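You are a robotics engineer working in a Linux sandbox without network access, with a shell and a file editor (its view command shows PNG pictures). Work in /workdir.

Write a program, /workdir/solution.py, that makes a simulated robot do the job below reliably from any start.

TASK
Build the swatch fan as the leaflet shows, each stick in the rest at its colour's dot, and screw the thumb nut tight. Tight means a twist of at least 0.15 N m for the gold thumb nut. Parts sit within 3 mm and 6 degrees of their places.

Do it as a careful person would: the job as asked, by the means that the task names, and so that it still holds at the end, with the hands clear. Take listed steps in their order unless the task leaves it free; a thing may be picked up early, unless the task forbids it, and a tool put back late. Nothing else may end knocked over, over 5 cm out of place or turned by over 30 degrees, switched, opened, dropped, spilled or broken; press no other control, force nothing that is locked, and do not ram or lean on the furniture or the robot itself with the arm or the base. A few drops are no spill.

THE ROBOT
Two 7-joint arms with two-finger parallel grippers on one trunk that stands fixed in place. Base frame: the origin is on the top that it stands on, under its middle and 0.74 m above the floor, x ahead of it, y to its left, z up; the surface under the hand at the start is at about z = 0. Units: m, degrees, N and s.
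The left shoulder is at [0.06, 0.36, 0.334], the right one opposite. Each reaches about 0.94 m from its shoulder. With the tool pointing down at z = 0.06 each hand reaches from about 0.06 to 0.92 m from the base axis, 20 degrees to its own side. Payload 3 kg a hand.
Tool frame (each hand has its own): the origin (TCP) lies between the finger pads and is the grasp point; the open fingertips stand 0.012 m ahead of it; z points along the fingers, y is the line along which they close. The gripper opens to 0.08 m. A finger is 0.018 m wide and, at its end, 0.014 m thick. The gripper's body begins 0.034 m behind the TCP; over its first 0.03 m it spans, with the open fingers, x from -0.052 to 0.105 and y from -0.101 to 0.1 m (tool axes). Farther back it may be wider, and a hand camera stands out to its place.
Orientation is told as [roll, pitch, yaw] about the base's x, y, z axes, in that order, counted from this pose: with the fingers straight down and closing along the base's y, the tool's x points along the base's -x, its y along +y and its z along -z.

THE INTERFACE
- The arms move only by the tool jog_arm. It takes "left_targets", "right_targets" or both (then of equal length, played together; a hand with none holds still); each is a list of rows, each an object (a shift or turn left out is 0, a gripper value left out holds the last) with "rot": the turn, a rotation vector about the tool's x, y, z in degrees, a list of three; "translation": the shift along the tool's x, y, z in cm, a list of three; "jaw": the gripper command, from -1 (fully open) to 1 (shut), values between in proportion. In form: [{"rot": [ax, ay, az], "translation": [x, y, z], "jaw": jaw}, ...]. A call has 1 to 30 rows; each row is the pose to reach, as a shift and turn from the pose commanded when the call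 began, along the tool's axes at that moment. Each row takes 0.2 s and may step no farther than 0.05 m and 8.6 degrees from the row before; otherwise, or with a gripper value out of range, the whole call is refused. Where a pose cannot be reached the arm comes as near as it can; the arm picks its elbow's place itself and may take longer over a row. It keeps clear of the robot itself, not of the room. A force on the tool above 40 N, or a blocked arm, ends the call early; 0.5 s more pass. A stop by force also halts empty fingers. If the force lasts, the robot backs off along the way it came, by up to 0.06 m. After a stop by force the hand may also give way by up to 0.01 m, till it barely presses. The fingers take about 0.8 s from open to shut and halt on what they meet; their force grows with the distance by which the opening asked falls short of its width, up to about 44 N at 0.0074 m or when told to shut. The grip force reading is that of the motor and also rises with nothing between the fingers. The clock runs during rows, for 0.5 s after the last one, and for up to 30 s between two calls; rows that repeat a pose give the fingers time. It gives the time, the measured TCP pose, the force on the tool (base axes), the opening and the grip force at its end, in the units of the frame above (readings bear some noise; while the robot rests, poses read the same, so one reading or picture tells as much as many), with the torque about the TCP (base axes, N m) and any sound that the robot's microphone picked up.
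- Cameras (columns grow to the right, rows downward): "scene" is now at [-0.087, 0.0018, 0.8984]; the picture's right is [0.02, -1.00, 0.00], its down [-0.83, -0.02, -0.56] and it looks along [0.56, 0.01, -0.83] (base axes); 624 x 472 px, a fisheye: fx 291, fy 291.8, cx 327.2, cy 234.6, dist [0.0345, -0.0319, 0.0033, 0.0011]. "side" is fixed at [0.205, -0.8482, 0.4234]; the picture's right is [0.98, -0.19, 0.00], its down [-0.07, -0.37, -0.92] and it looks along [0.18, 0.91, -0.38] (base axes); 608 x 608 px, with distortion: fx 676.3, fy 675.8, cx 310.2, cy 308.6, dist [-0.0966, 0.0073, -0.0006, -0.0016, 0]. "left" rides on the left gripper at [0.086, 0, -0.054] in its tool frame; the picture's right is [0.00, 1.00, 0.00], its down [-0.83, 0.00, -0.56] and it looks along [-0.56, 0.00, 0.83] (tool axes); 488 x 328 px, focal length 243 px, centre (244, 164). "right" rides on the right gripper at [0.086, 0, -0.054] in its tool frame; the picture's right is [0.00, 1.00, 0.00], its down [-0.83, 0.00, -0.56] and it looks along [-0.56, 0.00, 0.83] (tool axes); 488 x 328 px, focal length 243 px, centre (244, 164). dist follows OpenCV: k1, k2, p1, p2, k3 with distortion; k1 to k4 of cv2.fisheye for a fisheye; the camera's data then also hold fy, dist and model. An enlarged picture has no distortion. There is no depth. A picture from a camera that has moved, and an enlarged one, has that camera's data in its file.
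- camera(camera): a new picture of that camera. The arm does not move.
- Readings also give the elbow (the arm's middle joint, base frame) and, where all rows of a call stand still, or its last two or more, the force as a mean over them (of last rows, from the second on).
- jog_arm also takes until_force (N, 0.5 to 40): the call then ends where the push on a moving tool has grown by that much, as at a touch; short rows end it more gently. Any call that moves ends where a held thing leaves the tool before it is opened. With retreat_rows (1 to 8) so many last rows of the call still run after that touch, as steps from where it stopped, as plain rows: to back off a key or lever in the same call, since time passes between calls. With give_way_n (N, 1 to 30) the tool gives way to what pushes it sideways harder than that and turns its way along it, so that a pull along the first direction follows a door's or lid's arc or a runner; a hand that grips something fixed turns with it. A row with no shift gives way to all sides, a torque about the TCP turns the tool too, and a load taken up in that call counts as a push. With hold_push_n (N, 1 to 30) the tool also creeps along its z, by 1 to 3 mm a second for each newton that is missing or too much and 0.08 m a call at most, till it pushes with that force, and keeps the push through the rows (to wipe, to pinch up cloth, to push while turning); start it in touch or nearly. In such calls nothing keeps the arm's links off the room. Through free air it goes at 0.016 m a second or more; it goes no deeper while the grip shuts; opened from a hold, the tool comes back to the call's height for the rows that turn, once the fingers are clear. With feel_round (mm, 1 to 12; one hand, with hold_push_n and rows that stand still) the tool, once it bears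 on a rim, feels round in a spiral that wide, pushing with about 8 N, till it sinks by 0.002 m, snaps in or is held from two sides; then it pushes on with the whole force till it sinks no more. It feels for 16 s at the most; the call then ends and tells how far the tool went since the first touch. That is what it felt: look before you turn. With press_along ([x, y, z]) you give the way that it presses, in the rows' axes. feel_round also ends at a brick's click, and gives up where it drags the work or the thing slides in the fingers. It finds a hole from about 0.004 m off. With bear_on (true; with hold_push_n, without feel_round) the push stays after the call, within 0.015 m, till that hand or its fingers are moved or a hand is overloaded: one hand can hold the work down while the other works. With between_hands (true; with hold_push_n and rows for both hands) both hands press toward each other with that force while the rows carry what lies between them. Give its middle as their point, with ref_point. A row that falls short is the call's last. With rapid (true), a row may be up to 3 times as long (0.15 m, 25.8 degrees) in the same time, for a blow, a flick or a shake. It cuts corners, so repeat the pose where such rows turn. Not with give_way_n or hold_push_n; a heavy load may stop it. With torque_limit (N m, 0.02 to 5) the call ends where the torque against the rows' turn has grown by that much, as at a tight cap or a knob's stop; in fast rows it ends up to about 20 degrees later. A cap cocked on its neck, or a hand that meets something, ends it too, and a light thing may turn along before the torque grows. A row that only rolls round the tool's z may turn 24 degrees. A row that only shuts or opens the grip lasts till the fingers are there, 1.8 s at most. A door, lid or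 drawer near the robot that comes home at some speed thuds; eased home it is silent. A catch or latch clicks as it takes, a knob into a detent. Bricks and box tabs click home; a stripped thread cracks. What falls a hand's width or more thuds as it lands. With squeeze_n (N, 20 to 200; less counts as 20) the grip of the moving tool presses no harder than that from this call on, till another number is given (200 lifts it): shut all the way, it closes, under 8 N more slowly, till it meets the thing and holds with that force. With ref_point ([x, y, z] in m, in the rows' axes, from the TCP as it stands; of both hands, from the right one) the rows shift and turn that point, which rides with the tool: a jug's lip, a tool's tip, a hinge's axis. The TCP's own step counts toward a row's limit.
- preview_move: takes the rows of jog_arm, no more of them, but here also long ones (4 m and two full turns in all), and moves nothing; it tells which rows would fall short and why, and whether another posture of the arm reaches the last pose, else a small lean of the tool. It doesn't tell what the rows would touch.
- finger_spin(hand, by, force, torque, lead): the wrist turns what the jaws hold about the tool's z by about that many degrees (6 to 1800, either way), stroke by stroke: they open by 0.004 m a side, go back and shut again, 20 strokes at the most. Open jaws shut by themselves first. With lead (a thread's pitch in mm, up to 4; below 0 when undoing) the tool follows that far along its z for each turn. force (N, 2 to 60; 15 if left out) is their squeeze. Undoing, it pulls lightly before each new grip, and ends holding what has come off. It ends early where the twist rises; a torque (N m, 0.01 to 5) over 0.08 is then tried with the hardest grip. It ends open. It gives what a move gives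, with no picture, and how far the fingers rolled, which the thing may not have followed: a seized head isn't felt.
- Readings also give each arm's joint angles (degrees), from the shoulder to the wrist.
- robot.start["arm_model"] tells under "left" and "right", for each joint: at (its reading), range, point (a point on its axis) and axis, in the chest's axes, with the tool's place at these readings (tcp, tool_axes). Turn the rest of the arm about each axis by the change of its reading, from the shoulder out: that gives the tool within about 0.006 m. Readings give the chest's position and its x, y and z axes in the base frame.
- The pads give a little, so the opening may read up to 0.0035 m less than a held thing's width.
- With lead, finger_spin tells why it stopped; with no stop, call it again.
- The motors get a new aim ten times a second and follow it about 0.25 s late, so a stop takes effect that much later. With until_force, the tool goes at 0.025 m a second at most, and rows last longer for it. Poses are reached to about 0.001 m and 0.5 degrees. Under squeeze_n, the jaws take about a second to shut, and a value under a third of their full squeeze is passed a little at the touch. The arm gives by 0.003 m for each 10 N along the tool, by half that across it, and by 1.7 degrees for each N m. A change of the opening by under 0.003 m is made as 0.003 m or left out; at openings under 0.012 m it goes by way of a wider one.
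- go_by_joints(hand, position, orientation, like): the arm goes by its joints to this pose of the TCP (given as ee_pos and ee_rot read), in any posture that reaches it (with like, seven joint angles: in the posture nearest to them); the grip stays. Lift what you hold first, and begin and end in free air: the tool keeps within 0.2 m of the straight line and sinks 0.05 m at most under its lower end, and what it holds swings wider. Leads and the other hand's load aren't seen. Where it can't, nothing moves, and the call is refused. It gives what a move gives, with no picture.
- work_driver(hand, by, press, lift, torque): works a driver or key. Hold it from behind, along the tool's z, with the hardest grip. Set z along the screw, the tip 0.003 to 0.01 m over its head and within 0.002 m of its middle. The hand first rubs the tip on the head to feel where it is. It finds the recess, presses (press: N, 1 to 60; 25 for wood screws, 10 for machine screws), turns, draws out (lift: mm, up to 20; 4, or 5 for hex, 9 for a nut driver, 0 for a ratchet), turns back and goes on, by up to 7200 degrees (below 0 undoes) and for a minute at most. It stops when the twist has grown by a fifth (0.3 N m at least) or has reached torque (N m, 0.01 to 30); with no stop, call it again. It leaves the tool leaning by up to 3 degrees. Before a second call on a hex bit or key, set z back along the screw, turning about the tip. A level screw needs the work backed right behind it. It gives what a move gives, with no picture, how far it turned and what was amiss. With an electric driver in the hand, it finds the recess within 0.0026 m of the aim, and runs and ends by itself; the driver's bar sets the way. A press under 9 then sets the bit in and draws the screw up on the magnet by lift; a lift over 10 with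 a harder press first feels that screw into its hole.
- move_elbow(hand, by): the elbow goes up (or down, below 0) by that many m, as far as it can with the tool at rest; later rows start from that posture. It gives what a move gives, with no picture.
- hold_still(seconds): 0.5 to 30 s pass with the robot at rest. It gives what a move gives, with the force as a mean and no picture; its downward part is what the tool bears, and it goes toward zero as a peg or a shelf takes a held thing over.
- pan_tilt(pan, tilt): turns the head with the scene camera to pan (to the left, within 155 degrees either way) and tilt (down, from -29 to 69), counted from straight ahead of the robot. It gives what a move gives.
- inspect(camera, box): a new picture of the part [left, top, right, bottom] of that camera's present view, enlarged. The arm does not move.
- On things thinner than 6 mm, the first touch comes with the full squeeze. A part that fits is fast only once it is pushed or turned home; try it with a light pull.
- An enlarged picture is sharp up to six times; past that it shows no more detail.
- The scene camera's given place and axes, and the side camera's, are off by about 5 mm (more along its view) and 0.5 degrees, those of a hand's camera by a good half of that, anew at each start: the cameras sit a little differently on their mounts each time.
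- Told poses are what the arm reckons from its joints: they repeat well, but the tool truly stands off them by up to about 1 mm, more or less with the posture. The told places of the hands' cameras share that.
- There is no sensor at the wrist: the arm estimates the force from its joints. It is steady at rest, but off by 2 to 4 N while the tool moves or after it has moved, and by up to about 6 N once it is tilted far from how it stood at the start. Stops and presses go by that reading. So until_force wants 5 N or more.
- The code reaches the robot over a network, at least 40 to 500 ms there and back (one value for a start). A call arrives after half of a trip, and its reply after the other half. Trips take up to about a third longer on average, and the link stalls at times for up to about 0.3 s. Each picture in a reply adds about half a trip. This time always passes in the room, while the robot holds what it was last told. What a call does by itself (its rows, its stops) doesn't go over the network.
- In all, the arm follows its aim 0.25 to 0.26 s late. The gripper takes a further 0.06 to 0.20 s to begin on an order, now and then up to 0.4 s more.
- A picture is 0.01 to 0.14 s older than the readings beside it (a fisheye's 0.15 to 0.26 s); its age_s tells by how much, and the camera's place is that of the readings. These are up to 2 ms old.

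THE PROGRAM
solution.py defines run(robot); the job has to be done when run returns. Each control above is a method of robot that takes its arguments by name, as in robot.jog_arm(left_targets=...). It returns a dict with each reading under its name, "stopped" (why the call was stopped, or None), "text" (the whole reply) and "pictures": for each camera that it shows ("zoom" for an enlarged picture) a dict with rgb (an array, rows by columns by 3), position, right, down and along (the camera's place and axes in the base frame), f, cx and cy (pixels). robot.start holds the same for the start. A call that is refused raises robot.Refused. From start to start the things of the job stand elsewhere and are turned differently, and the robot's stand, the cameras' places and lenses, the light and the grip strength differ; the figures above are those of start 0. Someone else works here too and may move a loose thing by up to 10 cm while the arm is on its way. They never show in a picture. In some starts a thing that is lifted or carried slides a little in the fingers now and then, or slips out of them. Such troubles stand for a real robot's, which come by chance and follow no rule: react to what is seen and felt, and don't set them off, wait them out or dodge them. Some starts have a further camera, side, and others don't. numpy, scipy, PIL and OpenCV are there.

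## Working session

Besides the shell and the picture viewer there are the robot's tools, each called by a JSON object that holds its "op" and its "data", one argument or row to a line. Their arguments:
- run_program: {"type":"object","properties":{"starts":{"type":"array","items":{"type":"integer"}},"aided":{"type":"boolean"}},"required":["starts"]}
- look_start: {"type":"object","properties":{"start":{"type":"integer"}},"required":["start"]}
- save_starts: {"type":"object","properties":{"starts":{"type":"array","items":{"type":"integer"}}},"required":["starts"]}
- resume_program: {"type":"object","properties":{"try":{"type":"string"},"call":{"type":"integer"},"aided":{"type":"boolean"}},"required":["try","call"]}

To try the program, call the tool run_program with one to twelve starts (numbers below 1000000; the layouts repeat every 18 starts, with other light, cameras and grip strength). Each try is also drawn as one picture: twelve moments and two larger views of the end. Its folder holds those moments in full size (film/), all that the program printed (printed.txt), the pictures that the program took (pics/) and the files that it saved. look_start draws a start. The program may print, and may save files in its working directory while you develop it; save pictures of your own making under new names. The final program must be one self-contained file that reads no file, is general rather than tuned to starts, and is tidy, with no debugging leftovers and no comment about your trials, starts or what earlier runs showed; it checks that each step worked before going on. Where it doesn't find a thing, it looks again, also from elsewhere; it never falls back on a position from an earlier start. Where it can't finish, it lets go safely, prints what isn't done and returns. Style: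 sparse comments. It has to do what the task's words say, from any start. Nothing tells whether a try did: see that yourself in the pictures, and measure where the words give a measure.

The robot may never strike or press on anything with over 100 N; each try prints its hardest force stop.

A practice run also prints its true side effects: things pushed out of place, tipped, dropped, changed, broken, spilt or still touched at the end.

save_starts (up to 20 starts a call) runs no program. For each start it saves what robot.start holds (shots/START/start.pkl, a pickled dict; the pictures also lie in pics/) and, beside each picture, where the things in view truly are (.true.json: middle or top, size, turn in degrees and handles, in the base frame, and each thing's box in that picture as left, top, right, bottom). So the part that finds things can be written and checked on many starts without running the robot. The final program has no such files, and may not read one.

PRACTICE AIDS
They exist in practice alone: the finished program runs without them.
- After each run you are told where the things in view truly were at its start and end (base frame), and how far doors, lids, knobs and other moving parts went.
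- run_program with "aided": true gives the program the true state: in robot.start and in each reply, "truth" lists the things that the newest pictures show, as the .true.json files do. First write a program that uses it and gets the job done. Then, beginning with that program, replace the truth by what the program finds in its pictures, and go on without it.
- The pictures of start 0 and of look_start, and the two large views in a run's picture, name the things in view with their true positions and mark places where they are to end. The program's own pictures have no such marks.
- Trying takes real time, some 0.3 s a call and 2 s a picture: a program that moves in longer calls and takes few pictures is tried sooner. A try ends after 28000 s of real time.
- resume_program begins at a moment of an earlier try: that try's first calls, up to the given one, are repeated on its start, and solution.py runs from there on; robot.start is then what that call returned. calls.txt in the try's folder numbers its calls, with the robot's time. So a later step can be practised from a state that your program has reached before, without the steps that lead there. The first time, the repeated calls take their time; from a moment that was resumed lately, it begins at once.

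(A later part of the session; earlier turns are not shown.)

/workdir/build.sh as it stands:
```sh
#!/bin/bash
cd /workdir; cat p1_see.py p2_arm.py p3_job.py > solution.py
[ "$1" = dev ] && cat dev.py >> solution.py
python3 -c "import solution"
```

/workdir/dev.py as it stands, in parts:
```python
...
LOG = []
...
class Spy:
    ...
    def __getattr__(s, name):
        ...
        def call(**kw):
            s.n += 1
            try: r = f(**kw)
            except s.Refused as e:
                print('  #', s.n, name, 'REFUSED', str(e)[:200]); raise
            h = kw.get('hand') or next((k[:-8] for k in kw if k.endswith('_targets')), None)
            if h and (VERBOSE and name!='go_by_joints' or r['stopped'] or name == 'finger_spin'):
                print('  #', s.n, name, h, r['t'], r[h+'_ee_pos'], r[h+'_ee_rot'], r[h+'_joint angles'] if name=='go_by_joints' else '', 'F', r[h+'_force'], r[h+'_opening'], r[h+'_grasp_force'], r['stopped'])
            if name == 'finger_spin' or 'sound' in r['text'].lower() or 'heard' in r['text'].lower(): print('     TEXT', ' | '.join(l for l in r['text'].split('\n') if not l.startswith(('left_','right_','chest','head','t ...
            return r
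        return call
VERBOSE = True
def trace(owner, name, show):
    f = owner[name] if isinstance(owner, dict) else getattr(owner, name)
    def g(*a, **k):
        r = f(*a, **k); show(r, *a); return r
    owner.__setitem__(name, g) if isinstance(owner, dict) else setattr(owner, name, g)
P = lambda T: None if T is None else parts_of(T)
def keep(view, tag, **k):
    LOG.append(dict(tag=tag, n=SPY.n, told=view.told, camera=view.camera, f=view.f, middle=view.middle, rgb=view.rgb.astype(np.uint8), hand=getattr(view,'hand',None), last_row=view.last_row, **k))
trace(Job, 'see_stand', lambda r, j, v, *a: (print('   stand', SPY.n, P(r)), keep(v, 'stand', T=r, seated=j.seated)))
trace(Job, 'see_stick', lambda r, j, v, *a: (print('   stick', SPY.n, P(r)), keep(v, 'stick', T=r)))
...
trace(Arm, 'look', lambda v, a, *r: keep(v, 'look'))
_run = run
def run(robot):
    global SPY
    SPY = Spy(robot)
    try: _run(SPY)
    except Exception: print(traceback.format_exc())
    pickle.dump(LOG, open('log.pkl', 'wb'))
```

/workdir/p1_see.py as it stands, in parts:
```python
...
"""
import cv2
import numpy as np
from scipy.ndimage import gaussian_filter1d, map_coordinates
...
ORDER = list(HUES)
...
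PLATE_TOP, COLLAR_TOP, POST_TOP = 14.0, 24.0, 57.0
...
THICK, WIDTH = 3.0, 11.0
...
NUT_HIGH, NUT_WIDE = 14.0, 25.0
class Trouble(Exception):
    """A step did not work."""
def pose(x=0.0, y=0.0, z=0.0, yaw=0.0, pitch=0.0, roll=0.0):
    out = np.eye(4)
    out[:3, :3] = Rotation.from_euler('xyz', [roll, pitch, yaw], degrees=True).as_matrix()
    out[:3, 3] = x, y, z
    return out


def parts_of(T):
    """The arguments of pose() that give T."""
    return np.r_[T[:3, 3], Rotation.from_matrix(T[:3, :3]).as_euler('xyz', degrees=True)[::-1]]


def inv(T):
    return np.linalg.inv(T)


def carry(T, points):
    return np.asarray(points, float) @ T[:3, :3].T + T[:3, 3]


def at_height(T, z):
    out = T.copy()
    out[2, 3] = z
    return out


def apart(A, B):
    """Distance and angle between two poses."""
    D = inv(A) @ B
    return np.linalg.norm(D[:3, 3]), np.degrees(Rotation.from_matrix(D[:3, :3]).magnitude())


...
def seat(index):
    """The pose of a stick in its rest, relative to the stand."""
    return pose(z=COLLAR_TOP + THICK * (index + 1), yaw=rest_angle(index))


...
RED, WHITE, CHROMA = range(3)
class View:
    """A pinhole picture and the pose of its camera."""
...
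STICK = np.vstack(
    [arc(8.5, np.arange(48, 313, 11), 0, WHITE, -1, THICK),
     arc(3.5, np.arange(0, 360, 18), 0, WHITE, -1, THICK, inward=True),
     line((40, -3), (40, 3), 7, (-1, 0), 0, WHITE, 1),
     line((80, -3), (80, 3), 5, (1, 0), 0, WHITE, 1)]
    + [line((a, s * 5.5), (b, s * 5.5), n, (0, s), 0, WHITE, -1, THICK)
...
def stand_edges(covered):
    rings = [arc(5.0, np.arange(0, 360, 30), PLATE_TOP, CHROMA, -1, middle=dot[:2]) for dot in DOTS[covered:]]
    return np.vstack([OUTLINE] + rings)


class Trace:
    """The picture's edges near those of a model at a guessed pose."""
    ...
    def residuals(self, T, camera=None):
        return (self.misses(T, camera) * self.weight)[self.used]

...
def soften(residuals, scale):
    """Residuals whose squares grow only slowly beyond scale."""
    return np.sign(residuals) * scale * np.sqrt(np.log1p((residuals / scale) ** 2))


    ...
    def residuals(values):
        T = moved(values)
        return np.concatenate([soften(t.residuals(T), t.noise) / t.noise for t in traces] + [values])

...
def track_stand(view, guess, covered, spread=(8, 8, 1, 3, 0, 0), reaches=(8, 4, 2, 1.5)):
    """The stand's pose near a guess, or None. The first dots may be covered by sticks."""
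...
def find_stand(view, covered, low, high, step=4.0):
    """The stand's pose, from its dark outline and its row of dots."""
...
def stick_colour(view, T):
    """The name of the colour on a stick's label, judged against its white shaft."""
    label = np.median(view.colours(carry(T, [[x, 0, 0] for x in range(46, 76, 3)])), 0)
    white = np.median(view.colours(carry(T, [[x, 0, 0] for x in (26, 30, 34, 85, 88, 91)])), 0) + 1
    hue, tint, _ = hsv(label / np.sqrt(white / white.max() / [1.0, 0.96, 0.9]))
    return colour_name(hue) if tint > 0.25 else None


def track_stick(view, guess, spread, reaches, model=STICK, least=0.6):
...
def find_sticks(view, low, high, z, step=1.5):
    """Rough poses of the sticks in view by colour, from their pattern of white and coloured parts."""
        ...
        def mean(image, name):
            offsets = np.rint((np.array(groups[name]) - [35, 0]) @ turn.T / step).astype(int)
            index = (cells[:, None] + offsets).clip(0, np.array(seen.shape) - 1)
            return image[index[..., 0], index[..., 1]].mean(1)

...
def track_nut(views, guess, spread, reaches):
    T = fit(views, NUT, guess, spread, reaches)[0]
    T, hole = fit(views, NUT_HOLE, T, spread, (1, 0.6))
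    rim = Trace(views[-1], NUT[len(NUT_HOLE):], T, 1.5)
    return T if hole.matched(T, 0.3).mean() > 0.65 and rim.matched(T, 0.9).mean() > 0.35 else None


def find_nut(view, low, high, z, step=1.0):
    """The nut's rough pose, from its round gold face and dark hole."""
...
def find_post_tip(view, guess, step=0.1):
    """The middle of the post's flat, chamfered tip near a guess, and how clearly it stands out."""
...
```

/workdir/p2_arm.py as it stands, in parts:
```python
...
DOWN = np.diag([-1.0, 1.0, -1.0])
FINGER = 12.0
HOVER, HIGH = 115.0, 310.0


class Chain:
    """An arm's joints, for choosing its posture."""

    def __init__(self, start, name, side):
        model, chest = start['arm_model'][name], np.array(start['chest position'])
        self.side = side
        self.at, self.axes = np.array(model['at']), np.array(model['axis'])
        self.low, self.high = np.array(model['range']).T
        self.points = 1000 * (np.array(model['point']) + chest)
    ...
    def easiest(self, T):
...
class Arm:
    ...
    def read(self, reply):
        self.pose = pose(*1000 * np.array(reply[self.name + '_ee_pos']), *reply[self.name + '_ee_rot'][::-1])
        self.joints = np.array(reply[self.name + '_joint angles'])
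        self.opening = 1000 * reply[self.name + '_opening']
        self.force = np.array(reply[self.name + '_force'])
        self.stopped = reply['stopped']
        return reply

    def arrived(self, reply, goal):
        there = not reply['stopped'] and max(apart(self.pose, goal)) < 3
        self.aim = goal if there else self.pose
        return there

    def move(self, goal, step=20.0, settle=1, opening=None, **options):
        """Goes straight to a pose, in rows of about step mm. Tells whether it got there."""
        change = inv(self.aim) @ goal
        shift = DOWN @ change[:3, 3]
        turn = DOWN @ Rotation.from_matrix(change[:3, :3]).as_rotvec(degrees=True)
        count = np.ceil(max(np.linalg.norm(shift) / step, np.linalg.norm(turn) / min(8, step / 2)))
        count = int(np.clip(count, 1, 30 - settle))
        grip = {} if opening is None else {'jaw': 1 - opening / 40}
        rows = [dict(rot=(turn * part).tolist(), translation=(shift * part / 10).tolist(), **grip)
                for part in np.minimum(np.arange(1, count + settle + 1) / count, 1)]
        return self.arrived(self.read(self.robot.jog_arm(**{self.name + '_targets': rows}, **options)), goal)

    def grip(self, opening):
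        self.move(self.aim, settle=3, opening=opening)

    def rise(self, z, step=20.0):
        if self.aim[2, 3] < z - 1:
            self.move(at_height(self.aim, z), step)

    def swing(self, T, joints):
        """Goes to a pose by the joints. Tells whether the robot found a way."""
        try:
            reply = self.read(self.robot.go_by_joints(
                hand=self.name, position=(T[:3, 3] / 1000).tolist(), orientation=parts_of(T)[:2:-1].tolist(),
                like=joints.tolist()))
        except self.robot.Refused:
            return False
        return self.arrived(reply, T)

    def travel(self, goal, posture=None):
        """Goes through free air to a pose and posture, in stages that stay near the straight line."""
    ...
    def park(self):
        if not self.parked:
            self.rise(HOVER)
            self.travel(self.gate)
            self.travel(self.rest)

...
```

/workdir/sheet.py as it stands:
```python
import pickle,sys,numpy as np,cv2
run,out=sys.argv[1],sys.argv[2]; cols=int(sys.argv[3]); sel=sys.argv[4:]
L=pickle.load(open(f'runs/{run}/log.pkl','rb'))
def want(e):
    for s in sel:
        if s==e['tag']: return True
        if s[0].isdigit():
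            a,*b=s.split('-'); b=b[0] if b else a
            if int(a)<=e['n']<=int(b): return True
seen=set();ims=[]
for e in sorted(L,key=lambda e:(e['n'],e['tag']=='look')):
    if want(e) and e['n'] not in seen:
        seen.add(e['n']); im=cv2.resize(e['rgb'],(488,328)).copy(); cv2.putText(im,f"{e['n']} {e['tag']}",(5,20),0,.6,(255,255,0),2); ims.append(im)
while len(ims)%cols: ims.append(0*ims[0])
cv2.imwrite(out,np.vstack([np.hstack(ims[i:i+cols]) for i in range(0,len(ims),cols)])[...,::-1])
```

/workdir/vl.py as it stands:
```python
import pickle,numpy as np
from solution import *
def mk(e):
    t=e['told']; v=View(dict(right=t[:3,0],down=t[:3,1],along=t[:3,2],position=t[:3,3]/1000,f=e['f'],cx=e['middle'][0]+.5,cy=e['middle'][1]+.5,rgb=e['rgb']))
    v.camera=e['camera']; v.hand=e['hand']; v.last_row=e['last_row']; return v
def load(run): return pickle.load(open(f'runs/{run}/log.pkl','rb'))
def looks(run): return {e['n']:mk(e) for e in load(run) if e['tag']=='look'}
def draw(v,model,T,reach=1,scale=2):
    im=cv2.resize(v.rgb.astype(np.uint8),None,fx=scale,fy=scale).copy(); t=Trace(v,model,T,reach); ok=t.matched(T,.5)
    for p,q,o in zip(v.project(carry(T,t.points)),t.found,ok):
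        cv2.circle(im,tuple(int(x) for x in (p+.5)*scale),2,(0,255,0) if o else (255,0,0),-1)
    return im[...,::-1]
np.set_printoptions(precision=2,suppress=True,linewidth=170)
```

```bash
cd /workdir && cp p3_job.py p3_proto.py && python3 - <<'E'
import re
s=open('p2_arm.py').read()
s=s.replace('''HOVER, HIGH = 115.0, 310.0

''','''HOVER, HIGH = 115.0, 310.0
BODY = np.array([[-105, 0, 70], [0, 100, 60], [0, -100, 60], [52, 0, 60]])


def crowding(T):
    """Grows where the body of a hand at this pose comes near a shoulder or the head's pole."""
    x, y, _ = carry(T, BODY).T
    excess = np.r_[125 - np.hypot(x - 60, np.abs(y) - 360), 75 - np.hypot(x, y)]
    return np.sum((excess.clip(0) / 2) ** 2)

''')
s=s.replace('''        self.force = np.array(reply[self.name + '_force'])
''','''        self.twist = reply[self.name + '_ft_torque'][2]
''')
s=s.replace('''    def arrived(self, reply, goal):
        there = not reply['stopped'] and max(apart(self.pose, goal)) < 3
        self.aim = goal if there else self.pose
        return there
''','''    def effort(self, *poses):
        return sum(self.chain.easiest(T)[0] + crowding(T) for T in poses)

    def arrived(self, reply, goal):
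        self.read(reply)
        there = not self.stopped and max(apart(self.pose, goal)) < 3
        self.aim = goal if there else self.pose
        return there

    def jog(self, goal, shift, turn, count, settle, grip, **options):
        rows = [dict(rot=(DOWN @ turn * part).tolist(), translation=(DOWN @ shift * part / 10).tolist(), **grip)
                for part in np.minimum(np.arange(1, count + settle + 1) / count, 1)]
        return self.arrived(self.robot.jog_arm(**{self.name + '_targets': rows}, **options), goal)
''')
a=s.index("        shift = DOWN @ change[:3, 3]"); b=s.index("    def grip(self")
s=s[:a]+'''        shift, turn = change[:3, 3], Rotation.from_matrix(change[:3, :3]).as_rotvec(degrees=True)
        count = np.ceil(max(np.linalg.norm(shift) / step, np.linalg.norm(turn) / min(8, step / 2)))
        grip = {} if opening is None else {'jaw': 1 - opening / 40}
        return self.jog(goal, shift, turn, int(np.clip(count, 1, 30 - settle)), settle, grip, **options)

    def go(self, goal, step=20.0, settle=1, **options):
        if not self.move(goal, step, settle, **options):
            raise Trouble(f'the {self.name} hand did not get to its goal')

    def roll(self, yaw, sink=0.0, step=8.0, settle=1, **options):
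        """Turns the hand about its fingers, also by more than half a turn."""
        count = max(int(np.ceil(abs(yaw) / step)), 1)
        return self.jog(self.aim @ pose(z=-sink, yaw=yaw), [0, 0, -sink], [0, 0, yaw], count, settle, {}, **options)

'''+s[b:]
s=s.replace('''            reply = self.read(self.robot.go_by_joints(
                hand=self.name, position=(T[:3, 3] / 1000).tolist(), orientation=parts_of(T)[:2:-1].tolist(),
                like=joints.tolist()))
''','''            reply = self.robot.go_by_joints(hand=self.name, position=(T[:3, 3] / 1000).tolist(),
                                            orientation=parts_of(T)[:2:-1].tolist(), like=joints.tolist())
''')
s=s.replace('''        self.stopped = reply['stopped']
        return reply
''','''        self.stopped = reply['stopped']
''')
open('p2_arm.py','w').write(s)
E
cat > p3_job.py <<'E'


# ---------------------------------------------------------------- the job

TABLE = (60, -600), (430, 600)
STICK_TOP, NUT_TOP = 20.0, 22.0
NUT_DOWN = COLLAR_TOP + 7 * THICK + NUT_HIGH
NUT_HOLD = pose(0, 0, 1)
HELD_STICK = STICK[(STICK[:, 0] < 56) | (STICK[:, 0] > 79)]
PITCH, TIGHT = 1.0, 0.15


def stick_hold(lean):
    """The hand's pose relative to a stick, with the fingertips 8 mm under its top."""
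    return pose(70, 0, FINGER * np.cos(np.radians(lean)) + 9 * np.sin(np.radians(lean)) - 8, 0, lean)


def levelled(T):
    x, y, z, yaw, pitch, _ = parts_of(T)
    return pose(x, y, z, yaw, pitch if abs(pitch) > 4 else 0)


def in_seat(stand, stick, index):
    marks = np.array([[0, 0, 0], [88, 0, 0]])
    return (np.abs(carry(inv(stand @ seat(index)) @ stick, marks) - marks) < [[2, 2, 3], [2, 5, 2.5]]).all()


def camera_correction(views, stands, covered):
    """How a hand's camera truly sits, from views of the stand at different turns of the hand."""
    model = stand_edges(covered)
    traces = [Trace(view, model, T, 1.5) for view, T in zip(views, stands)]
    weight = np.where(model[:, 5] == CHROMA, 1.0, 0.3)
    doubt = np.array([5, 5, 5, 0.35, 0.35, 0.35])

    def unpack(values):
        return pose(*values[:6] * doubt), pose(values[6], values[7], 0, values[8])

    def misses(values):
        correction, stand = unpack(values)
        return np.concatenate([t.residuals(stand, t.view.told @ correction) * weight[t.used] for t in traces])

    values = np.r_[np.zeros(6), parts_of(stands[-1])[[0, 1, 3]]]
    values = least_squares(lambda v: np.r_[misses(v), v[:6]], values).x
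    values = least_squares(lambda v: np.r_[soften(misses(v), 0.5), v[:6]], values).x
    return *unpack(values), np.percentile(np.abs(misses(values)), 80)


class Job:
    def __init__(self, robot):
        self.robot = robot
        self.arms = [Arm(robot, 'left'), Arm(robot, 'right')]
        self.places, self.homes = {}, {}
        self.seated = 0
        self.holder = self.load = self.held = self.hold = None
        self.tried = Counter()

    # ------------------------------------------------------------ looking

    def notice(self, view):
        """Notes the rough places of the things in a view that aren't known yet."""
        found = {**find_sticks(view, *TABLE, THICK), **find_sticks(view, *TABLE, STICK_TOP)}
        found.update(nut=find_nut(view, *TABLE, NUT_TOP), stand=find_stand(view, self.seated, *TABLE))
        for name, T in found.items():
            if T is not None:
                x, y, _, yaw = parts_of(T)[:4]
                self.places.setdefault(name, pose(x, y, 0 if name == 'stand' else STICK_TOP, yaw))

    def locate(self, name):
        """The place of a thing. If unknown, it is sought with the head's camera and then with the hands'."""
        if name not in self.places:
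            for arm in self.arms:
                arm.park()
            self.robot.pan_tilt(pan=0, tilt=66)
            for box in ([257, 180, 397, 320], [150, 180, 290, 320], [364, 180, 504, 320], [150, 130, 504, 340]):
                self.notice(View(self.robot.inspect(camera='scene', box=box)['pictures']['zoom']))
        for yaw, y in product((0, 180), (0, 200, 400, -200, -400)):
            if name in self.places:
                break
            outlook = pose(300, y, 200, yaw)
            arm = min(self.arms, key=lambda arm: arm.effort(outlook))
            self.bring(arm, outlook)
            self.notice(arm.look())
        if name not in self.places:
            raise Trouble(f'the {name} was not found')
        return self.places[name]

    def note(self, name, T):
        if T is None:
            self.places.pop(name, None)
            raise Trouble(f'the {name} is not where it was')
        self.places[name] = T
        return T

    def see_stand(self, view):
        T = track_stand(view, self.places['stand'], self.seated, (8, 8, 5, 3, 0, 0))
        T = self.note('stand', find_stand(view, self.seated, *TABLE) if T is None else T)
        self.places['stand'] = pose(*parts_of(T)[:2], 0, parts_of(T)[3])
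        return T

    def see_post(self, arm):
        guess = carry(self.places['stand'], [0, 0, POST_TOP])
        tip, clarity = find_post_tip(arm.look(guess), guess)
        if clarity < 0.3:
            raise Trouble('the post is not where it was')
        self.places['stand'][:2, 3] = tip[:2]

    def see_stick(self, view, colour):
        T = track_stick(view, self.places[colour], (5, 4, 3, 3, 3, 0), (8, 4, 2, 1))
        if T is None or stick_colour(view, T) != colour:
            T = {**find_sticks(view, *TABLE, THICK), **find_sticks(view, *TABLE, STICK_TOP)}.get(colour)
        return self.note(colour, T)

    def see_held_stick(self, view):
        """Measures how the stick lies in the fingers, and puts it back if it has slid too far."""
        T = track_stick(view, view.hand @ self.held, (3, 1, 2, 2, 4, 0), (4, 2, 1), HELD_STICK)
        if T is None:
            T = track_stick(view, view.hand @ self.held, (8, 1, 10, 3, 10, 0), (12, 8, 4, 2, 1), HELD_STICK)
        if T is None:
            raise Trouble('the stick is not seen in the fingers')
        self.held = inv(view.hand) @ T
        return T

    def see_nut(self, *views):
        return self.note('nut', track_nut(views, self.places['nut'], (3, 3, 3, 0, 0, 0), (4, 2)))

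    def calibrate(self, arm):
        if arm.calibrated:
            return
        views, stands = [], []
        for yaw, height, ahead in ((0, 215, -20), (-70, 175, -25), (0, 175, -60), (70, 175, -25)):
            middle = carry(self.locate('stand'), [50, 0, 0])
            self.bring(arm, pose(*middle[:2], height, yaw - 20 * arm.side) @ pose(ahead))
            views.append(arm.look())
            stands.append(self.see_stand(views[-1]))
        correction, stand, miss = camera_correction(views, stands, self.seated)
        if miss > 0.8:
            raise Trouble(f'the views of the {arm.name} camera disagree')
        arm.correction, arm.calibrated, self.places['stand'] = correction, True, stand

    # ------------------------------------------------------------ handling

    def bring(self, arm, goal, posture=None):
        """Takes a hand to a pose over the table, with the other hand out of the way."""
        for other in self.arms:
            if other is not arm:
                other.park()
        if arm.parked:
            arm.travel(arm.gate)
        arm.rise(HOVER)
        arm.travel(goal, posture)

    def approach(self, arm, goal, look):
        """Hovers over goal() and looks, till the goal stays where it is."""
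        for _ in range(4):
            planned = goal()
            self.bring(arm, at_height(planned, HOVER), arm.chain.easiest(planned)[1])
            look()
            if max(apart(at_height(planned, 0), at_height(goal(), 0))) < 15:
                return
        raise Trouble('the goal did not stay in place')

    def choose(self, name, options):
        """The option of least effort; those that were tried on this part count as harder."""
        choice = min(options, key=lambda option: options[option] + 4 * self.tried[name, option])
        self.tried[name, choice] += 1
        return choice

    def pinch(self, arm, name, hold, width):
        """Shuts the fingers on a part and lifts it."""
        opening = arm.opening
        held = inv(arm.pose) @ self.places[name]
        arm.grip(0)
        if abs(arm.opening - width) > 2.5:
            arm.grip(opening)
            raise Trouble(f'the fingers did not close on the {name}')
        held[1, 3] = 0
        self.holder, self.load, self.held, self.hold = arm, name, held, hold
        self.homes.setdefault(name, self.places[name])
        arm.go(at_height(arm.aim, arm.aim[2, 3] + 40), 6)

    def release(self, opening):
        arm, self.holder = self.holder, None
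        self.places[self.load] = arm.pose @ self.held
        arm.grip(opening)

    def put_back(self):
        arm = self.holder
        goal = levelled(self.homes[self.load]) @ inv(self.held)
        if self.load == 'nut':
            goal = self.homes['nut'] @ self.hold
        self.bring(arm, at_height(goal, HOVER), arm.chain.easiest(goal)[1])
        arm.go(at_height(goal, goal[2, 3] + 20), 10)
        arm.move(goal, 2, until_force=6)
        self.release(arm.opening + 8)
        arm.rise(HOVER, 8)

    def recover(self):
        """Gets clear after a failed step, and forgets the place of a part that has slipped out."""
        for arm in self.arms:
            arm.rise(HOVER, 5)
        if self.holder and self.holder.opening < 4:
            self.places.pop(self.load, None)
            self.holder.grip(20)
            self.holder = None
        if self.holder:
            self.put_back()

    # ------------------------------------------------------------ sticks

    def take_stick(self, index):
        colour = ORDER[index]
        ends = levelled(self.locate(colour)), self.locate('stand') @ seat(index)
        arm, lean = self.choose(colour, {(arm, lean): arm.effort(*(T @ stick_hold(lean) for T in ends)) + lean / 6
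                                         for arm in self.arms for lean in (0, 12, 22)})
        self.calibrate(arm)

        def grasp():
            return levelled(self.places[colour]) @ stick_hold(lean)

        arm.grip(20)
        self.approach(arm, grasp, lambda: self.see_stick(arm.look(), colour))
        planned = grasp()
        arm.go(at_height(planned, planned[2, 3] + 30))
        self.see_stick(arm.look(), colour)
        if max(apart(planned, grasp())) > 10:
            raise Trouble(f'the {colour} stick has moved')
        arm.move(grasp(), 3, until_force=7)
        self.see_stick(arm.look(), colour)
        if (np.abs(parts_of(inv(grasp()) @ arm.pose)[:4]) > [4, 3.5, 6.5, 5]).any():
            raise Trouble(f'the fingers did not get round the {colour} stick')
        self.pinch(arm, colour, stick_hold(lean), WIDTH - 1)

    def seat_stick(self, index):
        arm, low = self.holder, seat(index)[2, 3]

        def over(z):
            return self.places['stand'] @ at_height(seat(index), z) @ inv(self.held)

        def check_hold(view):
            T = self.see_held_stick(view)
            if (np.abs(parts_of(inv(self.held) @ inv(self.hold) @ pose(70))[:5] - [70, 0, 0, 0, 0])
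                    > [4, 3, 8, 5, 7]).any():
                raise Trouble('the stick has slid in the fingers')
            return T

        def look():
            view = arm.look()
            check_hold(view)
            self.see_stand(view)

        def off_post():
            eye = check_hold(arm.look())[:3, 3] - self.places['stand'][:3, 3]
            return np.hypot(*eye[:2]), eye[2] - THICK

        check_hold(arm.look())
        self.approach(arm, lambda: over(low), look)
        above = POST_TOP + THICK + 4
        for _ in range(4):
            planned = over(above)
            arm.go(planned @ pose(0, 16), 10, 2)
            look()
            if max(apart(planned, over(above))) > 10:
                raise Trouble('the stand has moved')
            self.see_post(arm)
            arm.go(over(above), 2, 2)
            if off_post()[0] > 1.3:
                continue
            arm.move(over(POST_TOP - 2), 1, until_force=6)
            aside, height = off_post()
            if aside < 1.8 and height < POST_TOP - 2:
                break
            arm.rise(over(above)[2, 3] + 3, 2)
        else:
            raise Trouble('the eye did not go over the post')
        arm.move(over(low), 1.5, until_force=6)
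        if not in_seat(self.places['stand'], check_hold(arm.look()), index):
            raise Trouble('the stick did not go down into its rest')
        self.release(15)

    def check_stick(self, arm, index):
        goal = self.places['stand'] @ seat(index) @ self.hold
        arm.rise(goal[2, 3] + 45, 5)
        for shift in (pose(z=45), pose(-10, 0, 80), pose(0, 0, 70, 25), pose(0, 0, 70, -25)):
            arm.move(goal @ shift)
            view = arm.look()
            stand = track_stand(view, self.places['stand'], index + 1, (4, 4, 3, 2, 0, 0))
            stand = self.places['stand'] if stand is None else stand
            T = track_stick(view, stand @ seat(index), (2, 2, 2, 2, 2, 0), (3, 2, 1))
            if T is not None and stick_colour(view, T) == ORDER[index] and in_seat(stand, T, index):
                return
        raise Trouble('the stick is not in its rest')

    def add_stick(self, index):
        self.take_stick(index)
        arm = self.holder
        self.seat_stick(index)
        self.check_stick(arm, index)
        self.seated += 1

    # ------------------------------------------------------------ nut

    def plan_strokes(self, arm):
        """The effort, first pose, posture and sweep of the longest free clockwise stroke over the post."""
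        T = pose(*self.places['stand'][:2, 3], NUT_DOWN)
        strain, joints = arm.chain.easiest(T)
        yaws = arm.side * (np.arange(arm.chain.low[6] + 25, arm.chain.high[6] - 25, 10) - joints[6])
        free = [yaw for yaw in yaws if crowding(T @ pose(yaw=yaw)) < 1]
        strokes = [(first, sweep) for first in free for sweep in range(40, 201, 10)
                   if sum(first - sweep - 1 < yaw <= first for yaw in free) > sweep / 10]
        if not strokes:
            return np.inf, T, joints, 0
        first, sweep = min(strokes, key=lambda s: abs(s[0] - s[1] / 2 - yaws.mean()) / 20 - s[1])
        joints[6] += arm.side * first
        return strain + 400 / sweep, T @ pose(yaw=first), joints, sweep

    def take_nut(self):
        nut = self.locate('nut')
        self.locate('stand')
        rails = parts_of(min((self.homes[name] for name in ORDER), key=lambda T: apart(T, nut)[0]))[3]
        options = {}
        for arm in self.arms:
            strokes = self.plan_strokes(arm)[0]
            for turn in range(0, 360, 45):
                options[arm, turn] = strokes + arm.effort(pose(*nut[:3, 3], rails + turn)) + (5 if turn % 180 else 0)
        arm, turn = self.choose('nut', options)
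        self.calibrate(arm)

        def grasp():
            return pose(*self.places['nut'][:3, 3], rails + turn) @ NUT_HOLD

        def close_up():
            return arm.look(self.places['nut'][:3, 3], 4)

        arm.grip(36)
        self.approach(arm, grasp, lambda: self.note('nut', find_nut(arm.look(), *TABLE, NUT_TOP)))
        high = close_up()
        self.see_nut(high)
        arm.go(grasp() @ pose(z=25), 8)
        self.see_nut(high, close_up())
        arm.move(grasp(), 2, until_force=7)
        self.see_nut(close_up())
        if (np.abs(parts_of(inv(grasp()) @ arm.pose)[:3]) > [2, 4, 5]).any():
            raise Trouble('the fingers did not get round the nut')
        self.pinch(arm, 'nut', pose(yaw=rails + turn) @ NUT_HOLD, NUT_WIDE - 1)

    def see_held_nut(self):
        arm = self.holder
        guess = pose(*(arm.pose @ self.held)[:3, 3], parts_of(arm.pose)[3])
        view = arm.look(guess[:3, 3], 4)
        T = track_nut([view], guess, (3, 0.5, 1, 0, 0, 0), (4, 2))
        if T is None:
            raise Trouble('the nut is not seen in the fingers')
        self.held = inv(view.hand) @ T
        return T

    def set_nut(self):
        """Sets the held nut on the post and starts it on the thread."""
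        arm = self.holder
        self.see_held_nut()
        _, first, posture, sweep = self.plan_strokes(arm)
        yaw = parts_of(first)[3]

        def over(z):
            return pose(*self.places['stand'][:2, 3], z, yaw) @ pose(-self.held[0, 3])

        self.bring(arm, over(170) @ pose(10), posture)
        self.see_stand(arm.look())
        arm.go(over(82) @ pose(14), 8, 2)
        self.see_held_nut()
        self.see_post(arm)
        arm.go(over(77), 2, 2)
        arm.move(over(64), 0.7, until_force=6)
        T = self.see_held_nut()
        arm.roll(-sweep, 2, torque_limit=0.25)
        self.release(34)
        return arm

    def drive_nut(self, arm):
        _, first, posture, sweep = self.plan_strokes(arm)
        turned = sweep
        for stroke in range(30):
            arm.roll(turned, step=20)
            guess = pose(*self.places['stand'][:2, 3], self.places['nut'][2, 3])
            top = self.note('nut', track_nut([arm.look(guess[:3, 3], 4)], guess, (0.5, 0.5, 2, 0, 0, 0), (3, 2)))[2, 3]
            arm.go(at_height(first, max(top, NUT_DOWN) + 1.5), 3)
            idle = arm.twist
            arm.grip(0)
            print('stroke', stroke, top, idle, arm.twist, arm.opening)
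            free = arm.roll(-sweep, sweep / 360 * PITCH, torque_limit=0.25)
            turned = (parts_of(first)[3] - parts_of(arm.pose)[3] + 20) % 360 - 20
            print('  ', free, turned, arm.twist)
            if not free and top < NUT_DOWN + 0.5:
                if turned > sweep - 100:
                    arm.grip(34)
                    arm.roll(turned, step=20)
                    idle = arm.twist
                    arm.grip(0)
                twists = []
                for _ in range(20):
                    arm.roll(-5, step=2.5, settle=0)
                    twists.append(arm.twist)
                arm.grip(34)
                print('twists', idle, arm.twist, twists)
                return
            arm.grip(34)
        raise Trouble('the nut did not get tight')

    def add_nut(self):
        self.take_nut()
        self.drive_nut(self.set_nut())

    # ------------------------------------------------------------ all of it

    def persist(self, part, step, *args):
        for _ in range(8):
            try:
                return step(*args)
            except (Trouble, self.robot.Refused) as trouble:
                print(f'{part}: {trouble}')
            with suppress(Trouble, self.robot.Refused):
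                self.recover()
        raise Trouble(f'the {part} is not in place, nor what comes after it')

    def work(self):
        for arm in self.arms:
            arm.rise(HIGH)
            arm.move(arm.rest, 35)
        try:
            for index, colour in enumerate(ORDER):
                self.persist(f'{colour} stick', self.add_stick, index)
            self.persist('nut', self.add_nut)
            print('The fan is built and the nut is tight.')
        except Trouble as trouble:
            print(f'Not done: {trouble}.')
        for arm in self.arms:
            with suppress(Trouble, self.robot.Refused):
                arm.park()


def run(robot):
    Job(robot).work()
E
python3 - <<'E'
s=open('/workdir/p1_see.py').read()
s=s.replace('import cv2\n','from collections import Counter\nfrom contextlib import suppress\nfrom itertools import product\n\nimport cv2\n',1)
open('/workdir/p1_see.py','w').write(s)
s=open('/workdir/dev.py').read()
a=s.index("trace(Job, 'see_stand'"); b=s.index("_run = run")
s=s[:a]+'''trace(Job, 'see_stand', lambda r, j, v, *a: (print('   stand', SPY.n, P(r)[:4]), keep(v, 'stand', T=r, seated=j.seated)))
trace(Job, 'see_stick', lambda r, j, v, *a: (print('   stick', SPY.n, P(r)[:5]), keep(v, 'stick', T=r)))
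trace(Job, 'see_held_stick', lambda r, j, v, *a: (print('   held', SPY.n, P(inv(j.held))[:5], 'eye', r[:3, 3] - j.places.get('stand', np.eye(4))[:3, 3]), keep(v, 'held', T=r)))
trace(globals(), 'find_post_tip', lambda r, v, g: (print('   tip', SPY.n, r[0] - g, round(r[1], 2)), keep(v, 'tip', guess=g, r=r)))
trace(globals(), 'camera_correction', lambda r, *a: print('   calib', P(r[0]), P(r[1])[:4], r[2]))
trace(globals(), 'in_seat', lambda r, S, T, i: print('   in_seat', SPY.n, r, (carry(inv(S @ seat(i)) @ T, [[0, 0, 0], [88, 0, 0]]) - [[0, 0, 0], [88, 0, 0]]).ravel()))
trace(Job, 'notice', lambda r, j, v: (print('   notice', SPY.n, {k: P(T)[[0, 1, 3]].round().astype(int).tolist() for k, T in j.places.items()}), keep(v, 'notice')))
trace(Job, 'choose', lambda r, j, n, o: print('CHOOSE', n, r[0].name, r[1], {k[0].name[0] + str(k[1]): round(float(v), 1) for k, v in o.items()}))
trace(Job, 'plan_strokes', lambda r, j, a: print('   strokes', a.name, round(r[0], 1), P(r[1])[:4], r[2].round(), r[3]))
trace(Job, 'see_nut', lambda r, j, *v: print('   nut', SPY.n, P(r)[:3], 'in hand', P(inv(v[-1].hand) @ r)[:3]))
trace(Job, 'see_held_nut', lambda r, j: print('   held nut', SPY.n, P(j.held)[:3], r[:3, 3] - j.places['stand'][:3, 3]))
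trace(Job, 'pinch', lambda r, j, a, *k: print('   pinch', SPY.n, a.opening, SPY.last[a.name + '_grasp_force']))
trace(Arm, 'look', lambda v, a, *r: keep(v, 'look'))
'''+s[b:]
s=s.replace("            h = kw.get('hand')","            s.last = r\n            h = kw.get('hand')")
s=s.replace("VERBOSE = True","VERBOSE = False")
s=s.replace("r[h+'_grasp_force'], r['stopped'])","r[h+'_grasp_force'], (r['stopped'] or '')[:150])")
s=s.replace("rgb=view.rgb.astype(np.uint8)","rgb=cv2.imencode('.png', view.rgb.astype(np.uint8))[1] if tag in ('look', 'notice') else None")
s=s.replace("    pickle.dump(LOG","    print('END t', SPY.last.get('t'), 'calls', SPY.n)\n    pickle.dump(LOG")
open('/workdir/dev.py','w').write(s)
s=open('/workdir/vl.py').read()
s=s.replace("def load(run): return pickle.load(open(f'runs/{run}/log.pkl','rb'))","""def load(run):
    L=pickle.load(open(f'runs/{run}/log.pkl','rb')); ims={}
    for e in L:
        if e['rgb'] is not None:
            if e['rgb'].ndim<3: e['rgb']=cv2.imdecode(e['rgb'],1)
            ims[e['n']]=e['rgb']
    for e in L:
        if e['rgb'] is None: e['rgb']=ims[max(n for n in ims if n<=e['n'])]
    return L""").replace("if e['tag']=='look'}","if e['tag'] in ('look','notice')}")
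open('/workdir/vl.py','w').write(s)
s=open('/workdir/sheet.py').read()
s=s.replace("L=pickle.load(open(f'runs/{run}/log.pkl','rb'))","from vl import load\nL=load(run)")
open('/workdir/sheet.py','w').write(s)
E
./build.sh dev; df -h /workdir | tail -1; du -sh runs/007_start3
```

```text
/dev/vda        252G  1.8G   80G   3% /
72M	runs/007_start3
```

{"op": "run_program", "data": {
  "starts": [0,6,14]
}}

```text
start 0: the program ran to its end; ended at 606 s after 408 calls; force stops 0; side effects: none; picture: runs/018_start0/film.png
truly, at the start (base frame, m): swatch stand middle [0.297, -0.04, 0.028], turned -92.0 degrees; purple display stick middle [0.35, 0.212, 0.019], turned -103.0 degrees; blue display stick middle [0.299, -0.284, 0.019], turned -92.0 degrees; teal display stick middle [0.297, -0.326, 0.019], turned -92.0 degrees; green display stick middle [0.368, 0.294, 0.019], turned -103.0 degrees; yellow display stick middle [0.341, 0.171, 0.019], turned -103.0 degrees; orange display stick middle [0.301, -0.242, 0.019], turned -92.0 degrees; red display stick middle [0.359, 0.253, 0.019], turned -103.0 degrees; gold thumb nut middle [0.291, -0.368, 0.015], turned 88.0 degrees; swatch fan leaflet middle [0.537, -0.158, 0.133], turned -83.0 degrees; parts board middle [0.299, -0.305, 0.009], turned -92.0 degrees; parts board middle [0.355, 0.232, 0.009], turned -103.0 degrees
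truly, at the end (base frame, m): swatch stand middle [0.297, -0.04, 0.028], turned -93.0 degrees; purple display stick middle [0.262, 0.019, 0.026], turned -18.0 degrees; blue display stick middle [0.284, 0.006, 0.029], turned -43.0 degrees; teal display stick middle [0.299, -0.014, 0.032], turned -68.0 degrees; green display stick middle [0.304, -0.04, 0.035], turned -93.0 degrees; yellow display stick middle [0.297, -0.065, 0.038], turned -118.0 degrees; orange display stick middle [0.28, -0.084, 0.041], turned -143.0 degrees; red display stick middle [0.256, -0.095, 0.044], turned -169.0 degrees; gold thumb nut middle [0.244, -0.037, 0.052], turned -144.0 degrees; swatch fan leaflet middle [0.537, -0.158, 0.133], turned -83.0 degrees; purple towel middle [0.368, 0.464, 0.023], its own corners [[0.29, 0.528, 0.003], [0.362, 0.411, 0.002], [0.479, 0.407, 0.003], [0.334, 0.546, 0.011]], 25% lying open; parts board middle [0.355, 0.232, 0.009], turned -103.0 degrees; parts board middle [0.299, -0.305, 0.009], turned -92.0 degrees
 [-0.1   0.41 64.01]
   held 279 [70.71 -0.14  4.93  0.15 -0.27] eye [-0.12 -0.02 54.92]
   held 281 [70.66 -0.1   4.97  0.18 -0.22] eye [-0.1  -0.3  44.92]
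   in_seat 281 True [ 0.27 -0.16 -0.08  0.27 -0.04 -0.3 ]
   in_seat 285 True [ 0.03 -0.12  0.23  0.03  0.17 -0.67]
   strokes left 2.0 [244.77 -36.44  59.   -19.22] [ 65.  16.   0. 148.  -0.  15.  46.] 200
   strokes right 2.0 [ 244.77  -36.44   59.   -145.7 ] [  60.   10.   -0.  160.   -0.   10. -154.] 200
CHOOSE nut left 180 {'l0': 3.5, 'l45': 9.5, 'l90': 8.8, 'l135': 8.5, 'l180': 3.5, 'l225': 8.5, 'l270': 8.5, 'l315': 8.5, 'r0': 5.1, 'r45': 9.5, 'r90': 9.5, 'r135': 9.5, 'r180': 5.1, 'r225': 9.5, 'r270': 10.1, 'r315': 10.1}
   nut 300 [ 291.99 -368.51   19.62] in hand [ 10.7   -5.64 -95.22]
   nut 302 [ 292.79 -368.51   20.83] in hand [  1.07  -1.11 -24.88]
   nut 304 [ 293.49 -368.19   21.37] in hand [ 1.24 -0.87  0.06]
   pinch 306 24.2 43.7
   held nut 307 [ 1.03 -0.44  0.23] [  48.61 -332.42   61.94]
   strokes left 2.0 [244.77 -36.44  59.   -19.22] [ 65.  16.   0. 148.  -0.  15.  46.] 200
   stand 312 [246.   -37.91  -0.    -1.93]
   held nut 314 [ 1.2  -0.43  0.13] [13.52 -4.9  82.19]
   tip 315 [-1.2  0.4  0. ] 0.59
   held nut 318 [ 1.4  -0.35 -0.19] [ 0.41  0.02 64.39]
   strokes left 2.0 [244.8  -37.51  59.   -21.39] [ 61.  16.   3. 148.  -3.  16.  46.] 200
stroke 0 63.81627900429028 -0.03 -0.02 23.5
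   True 200.4088239038412 0.03
stroke 1 63.231261792393155 0.04 0.05 23.8
   True 200.50882390384118 -0.01
stroke 2 62.96821059726535 0.06 0.07 24.0
   True 200.6088239038412 0.08
stroke 3 62.30457509798496 0.12 0.13 23.5
   True 200.50882390384118 0.09
stroke 4 61.74852229099345 0.03 -0.05 23.7
   True 200.20882390384116 -0.1
stroke 5 61.11706456162566 0.05 0.07 24.0
   True 200.50882390384118 0.02
stroke 6 60.47817597374765 0.1 0.12 23.5
   True 200.6088239038412 -0.07
stroke 7 59.97614424384 -0.02 0.04 23.7
   True 200.6088239038412 0.04
stroke 8 59.516120190240684 0.13 0.09 24.0
   True 200.4088239038412 0.09
stroke 9 59.15111214149372 0.12 0.13 23.7
  # 379 jog_arm left 570.1 [0.245, -0.0377, 0.0597] [0.0, 0.0, 157.9]  F [0.2, -2.0, -0.1] 0.0235 44.2 stopped in row 23 (left hand): the torque grew by the amount asked; the commanded pose is now the measured one
   False 180.70882390384116 -0.2
twists -0.06 0.06 [0.4, 0.48, 0.37, 0.52, 0.49, 0.22, 0.27, -0.02, 0.04, 0.31, 0.43, 0.42, 0.34, 0.17, 0.26, 0.52, 0.55, 0.18, 0.05, 0.23]
The fan is built and the nut is tight.
END t 605.9 calls 408

start 6: the program ran to its end; ended at 767 s after 498 calls; force stops 0; side effects: none; picture: runs/018_start6/film.png
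truly, at the start (base frame, m): swatch stand middle [0.186, -0.002, 0.028], turned -94.0 degrees; purple display stick middle [0.249, 0.24, 0.019], turned -95.0 degrees; blue display stick middle [0.275, -0.243, 0.019], turned -94.0 degrees; teal display stick middle [0.272, -0.285, 0.019], turned -94.0 degrees; green display stick middle [0.257, 0.324, 0.019], turned -95.0 degrees; yellow display stick middle [0.245, 0.198, 0.019], turned -95.0 degrees; orange display stick middle [0.278, -0.201, 0.019], turned -94.0 degrees; red display stick middle [0.253, 0.282, 0.019], turned -95.0 degrees; gold thumb nut middle [0.265, -0.326, 0.015], turned 86.0 degrees; swatch fan leaflet middle [0.527, 0.003, 0.133], turned -91.0 degrees; parts board middle [0.274, -0.264, 0.009], turned -94.0 degrees
truly, at the end (base frame, m): swatch stand middle [0.186, 0.0, 0.028], turned -95.0 degrees; purple display stick middle [0.153, 0.061, 0.026], turned -20.0 degrees; blue display stick middle [0.175, 0.047, 0.029], turned -45.0 degrees; teal display stick middle [0.189, 0.026, 0.032], turned -70.0 degrees; green display stick middle [0.193, 0.0, 0.035], turned -95.0 degrees; yellow display stick middle [0.185, -0.024, 0.038], turned -120.0 degrees; orange display stick middle [0.167, -0.043, 0.041], turned -145.0 degrees; red display stick middle [0.142, -0.053, 0.044], turned -171.0 degrees; gold thumb nut middle [0.133, 0.005, 0.052], turned 128.0 degrees; purple towel middle [0.318, 0.514, 0.023], its own corners [[0.24, 0.578, 0.003], [0.312, 0.461, 0.002], [0.429, 0.457, 0.003], [0.283, 0.596, 0.011]], 25% lying open; swatch fan leaflet middle [0.527, 0.003, 0.133], turned -91.0 degrees
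.2 stopped in row 20 (left hand): the force on the tool changed by as much as was asked; the commanded pose now lies on the row's line, as far along as t
   held nut 351 [-0.86  0.22 -0.44] [-0.83  0.23 64.3 ]
   strokes left 3.6 [ 133.46    4.64   59.   -122.29] [ 78.   9.   0. 162.   0.   9. -44.] 110
stroke 0 63.948530624362085 0.07 0.01 24.0
   True 110.21219860436742 0.2
stroke 1 63.585688379506884 0.07 0.03 24.0
   True 110.21219860436742 0.09
stroke 2 63.29867345906133 0.01 0.05 24.299999999999997
   True 109.91219860436746 0.08
stroke 3 62.84648082081454 0.08 0.05 24.0
   True 110.31219860436741 0.09
stroke 4 62.79763200035121 0.16 0.1 24.0
   True 110.31219860436741 -0.06
stroke 5 62.2073844607153 0.18 0.17 24.299999999999997
   True 110.41219860436743 0.2
stroke 6 61.882356019176896 -0.05 -0.05 24.0
  # 394 jog_arm left 595.9 [0.1333, 0.0042, 0.0631] [-0.1, 0.0, 158.8]  F [1.2, -0.2, 1.3] 0.0238 21.2 stopped in row 11 (left hand): the torque grew by the amount asked; the commanded pose is now the measured one
   False 78.9121986043674 0.0
stroke 7 61.70056430482276 0.35 0.22 24.1
   True 109.91219860436746 0.25
stroke 8 61.232639600815475 0.1 0.1 24.299999999999997
   True 110.01219860436743 0.2
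stroke 9 61.17054556881757 0.12 0.13 23.8
   True 109.91219860436746 0.13
stroke 10 60.695224941026055 0.13 0.09 24.1
   True 110.01219860436743 0.08
stroke 11 60.36537836108247 0.1 0.1 24.299999999999997
   True 109.51219860436743 0.12
stroke 12 60.14082773104304 0.08 0.06 23.8
   True 109.91219860436746 0.06
stroke 13 59.8814989537833 0.07 0.07 24.1
   True 109.81219860436738 0.14
stroke 14 59.23763759375688 -0.03 -0.02 24.299999999999997
   True 109.81219860436744 0.0
stroke 15 59.25991432389566 0.08 0.06 23.8
   True 109.91219860436746 0.04
stroke 16 58.873003380762995 0.26 0.28 24.1
   True 110.11219860436742 -0.1
stroke 17 58.28980807349343 0.17 0.13 24.299999999999997
   True 109.71219860436742 0.04
stroke 18 58.12882483369948 0.03 0.12 23.8
   True 109.61219860436739 0.23
stroke 19 57.749551051470945 0.04 0.03 24.1
  # 472 jog_arm left 733.1 [0.1332, 0.0046, 0.06] [0.0, 0.2, -124.7]  F [0.0, 1.9, 0.1] 0.0241 21.5 stopped in row 2 (left hand): the torque grew by the amount asked; the commanded pose is now the measured one
   False 2.412198604367404 0.02
twists 0.04 0.27 [0.3, 0.26, 0.13, 0.09, 0.16, 0.3, 0.27, 0.16, 0.2, 0.01, 0.13, 0.23, 0.42, 0.27, 0.32, -0.01, 0.21, -0.01, 0.25, 0.45]
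The fan is built and the nut is tight.
END t 766.9 calls 498

start 14: the program ran to its end; ended at 712 s after 420 calls; force stops 0; side effects: pressed on wallx+ with the arm or base; picture: runs/018_start14/film.png
truly, at the start (base frame, m): swatch stand middle [0.274, -0.047, 0.028], turned -98.0 degrees; purple display stick middle [0.249, 0.21, 0.019], turned -98.0 degrees; blue display stick middle [0.241, -0.292, 0.019], turned -86.0 degrees; teal display stick middle [0.245, -0.334, 0.019], turned -86.0 degrees; green display stick middle [0.261, 0.293, 0.019], turned -98.0 degrees; yellow display stick middle [0.243, 0.168, 0.019], turned -98.0 degrees; orange display stick middle [0.238, -0.25, 0.019], turned -86.0 degrees; red display stick middle [0.255, 0.251, 0.019], turned -98.0 degrees; gold thumb nut middle [0.244, -0.376, 0.015], turned 94.0 degrees; swatch fan leaflet middle [0.54, -0.098, 0.133], turned -80.0 degrees; parts board middle [0.253, 0.231, 0.009], turned -98.0 degrees; parts board middle [0.244, -0.313, 0.009], turned -86.0 degrees
truly, at the end (base frame, m): swatch stand middle [0.274, -0.047, 0.028], turned -98.0 degrees; purple display stick middle [0.245, 0.015, 0.026], turned -23.0 degrees; blue display stick middle [0.265, -0.001, 0.029], turned -48.0 degrees; teal display stick middle [0.278, -0.023, 0.032], turned -73.0 degrees; green display stick middle [0.28, -0.047, 0.035], turned -98.0 degrees; yellow display stick middle [0.272, -0.071, 0.038], turned -123.0 degrees; orange display stick middle [0.253, -0.09, 0.041], turned -147.0 degrees; red display stick middle [0.255, 0.252, 0.019], turned -98.0 degrees; gold thumb nut middle [0.244, -0.376, 0.015], turned 94.0 degrees; parts board middle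 [0.253, 0.231, 0.009], turned -98.0 degrees; swatch fan leaflet middle [0.54, -0.098, 0.133], turned -80.0 degrees; purple towel middle [0.318, 0.464, 0.023], its own corners [[0.24, 0.528, 0.003], [0.312, 0.411, 0.002], [0.429, 0.407, 0.003], [0.284, 0.546, 0.011]], 25% lying open
0.13 21.95] eye [ 1.49 -0.3  64.26]
   held 357 [70.76  0.78  8.13  0.17 22.02] eye [17.86  1.56 64.19]
   stand 357 [222.51 -40.57  -0.32  -8.13]
   tip 358 [0.3 0.7 0. ] 0.72
   held 360 [70.76  0.79  8.11  0.12 21.98] eye [ 1.78 -0.08 63.86]
red stick: the eye did not go over the post
CHOOSE red left 12 {'l0': 3.2, 'l12': 3.9, 'l22': 3.8, 'r0': 0.6, 'r12': 3.2, 'r22': 7.8}
  # 372 go_by_joints REFUSED it found no way there; nothing moved
  # 373 jog_arm left 613.6 [0.2653, 0.2391, 0.1145] [0.4, 14.5, -6.7]  F [-1.1, -1.0, 1.0] 0.0208 0.0 stopped in row 2 (left hand): the arm was blocked (forearm on something outside); the commanded pose is now the measured one
red stick: the left arm did not get to its goal
CHOOSE red right 0 {'l0': 3.2, 'l12': 3.9, 'l22': 3.8, 'r0': 0.6, 'r12': 3.2, 'r22': 7.8}
   stick 383 [195.64 259.57  22.77  -7.74   2.07]
   stick 385 [195.52 259.33  20.79  -7.68   0.94]
   stick 387 [195.5  259.23  20.36  -7.67   0.34]
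   pinch 389 10.0 43.0
   held 390 [70.7   0.43  5.1  -0.12 -0.11] eye [-27.76 298.71  59.39]
   held 395 [70.67  0.36  5.09 -0.26 -0.07] eye [ -0.55  -0.48 109.63]
   stand 395 [220.3  -39.67   0.52  -7.53]
   held 397 [70.69  0.43  5.1  -0.22  0.05] eye [16.    1.83 63.8 ]
   stand 397 [220.48 -39.24   0.69  -7.4 ]
   tip 398 [-0.1 -0.4  0. ] 0.72
red stick: the right hand did not get to its goal
CHOOSE red left 0 {'l0': 3.1, 'l12': 4.1, 'l22': 3.8, 'r0': 0.6, 'r12': 3.2, 'r22': 7.7}
  # 417 go_by_joints left 703.2 [0.2767, 0.1355, 0.1838] [-2.6, 5.2, -8.9] [-79.7, 49.9, 112.5, 165.1, -50.7, 55.9, 71.1] F [-1.4, -2.1, -1.7] 0.0208 0.0 stopped (left hand): the arm was blocked (forearm on something outside); the commanded pose is now the measured one
red stick: the left arm did not get to its goal
CHOOSE red right 12 {'l0': 3.1, 'l12': 4.1, 'l22': 3.8, 'r0': 0.6, 'r12': 3.2, 'r22': 7.7}
  # 419 go_by_joints left 709.8 [0.2775, 0.134, 0.1856] [-2.4, 5.0, -9.1] [-81.2, 47.4, 114.7, 165.2, -48.1, 54.1, 69.4] F [-1.5, -1.9, -0.5] 0.0208 0.2 stopped (left hand): the arm was blocked; the commanded pose is now the measured one
red stick: the left arm did not get to its goal
Not done: the red stick is not in place, nor what comes after it.
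  # 420 go_by_joints left 712.3 [0.2841, 0.12, 0.205] [-2.2, 3.9, -9.4] [-78.4, 48.7, 116.3, 162.3, -47.3, 57.3, 70.8] F [0.1, -2.4, -0.5] 0.0208 0.1 stopped (left hand): the arm was blocked (forearm on something outside); the commanded pose is now the measured one
END t 712.3 calls 420
```

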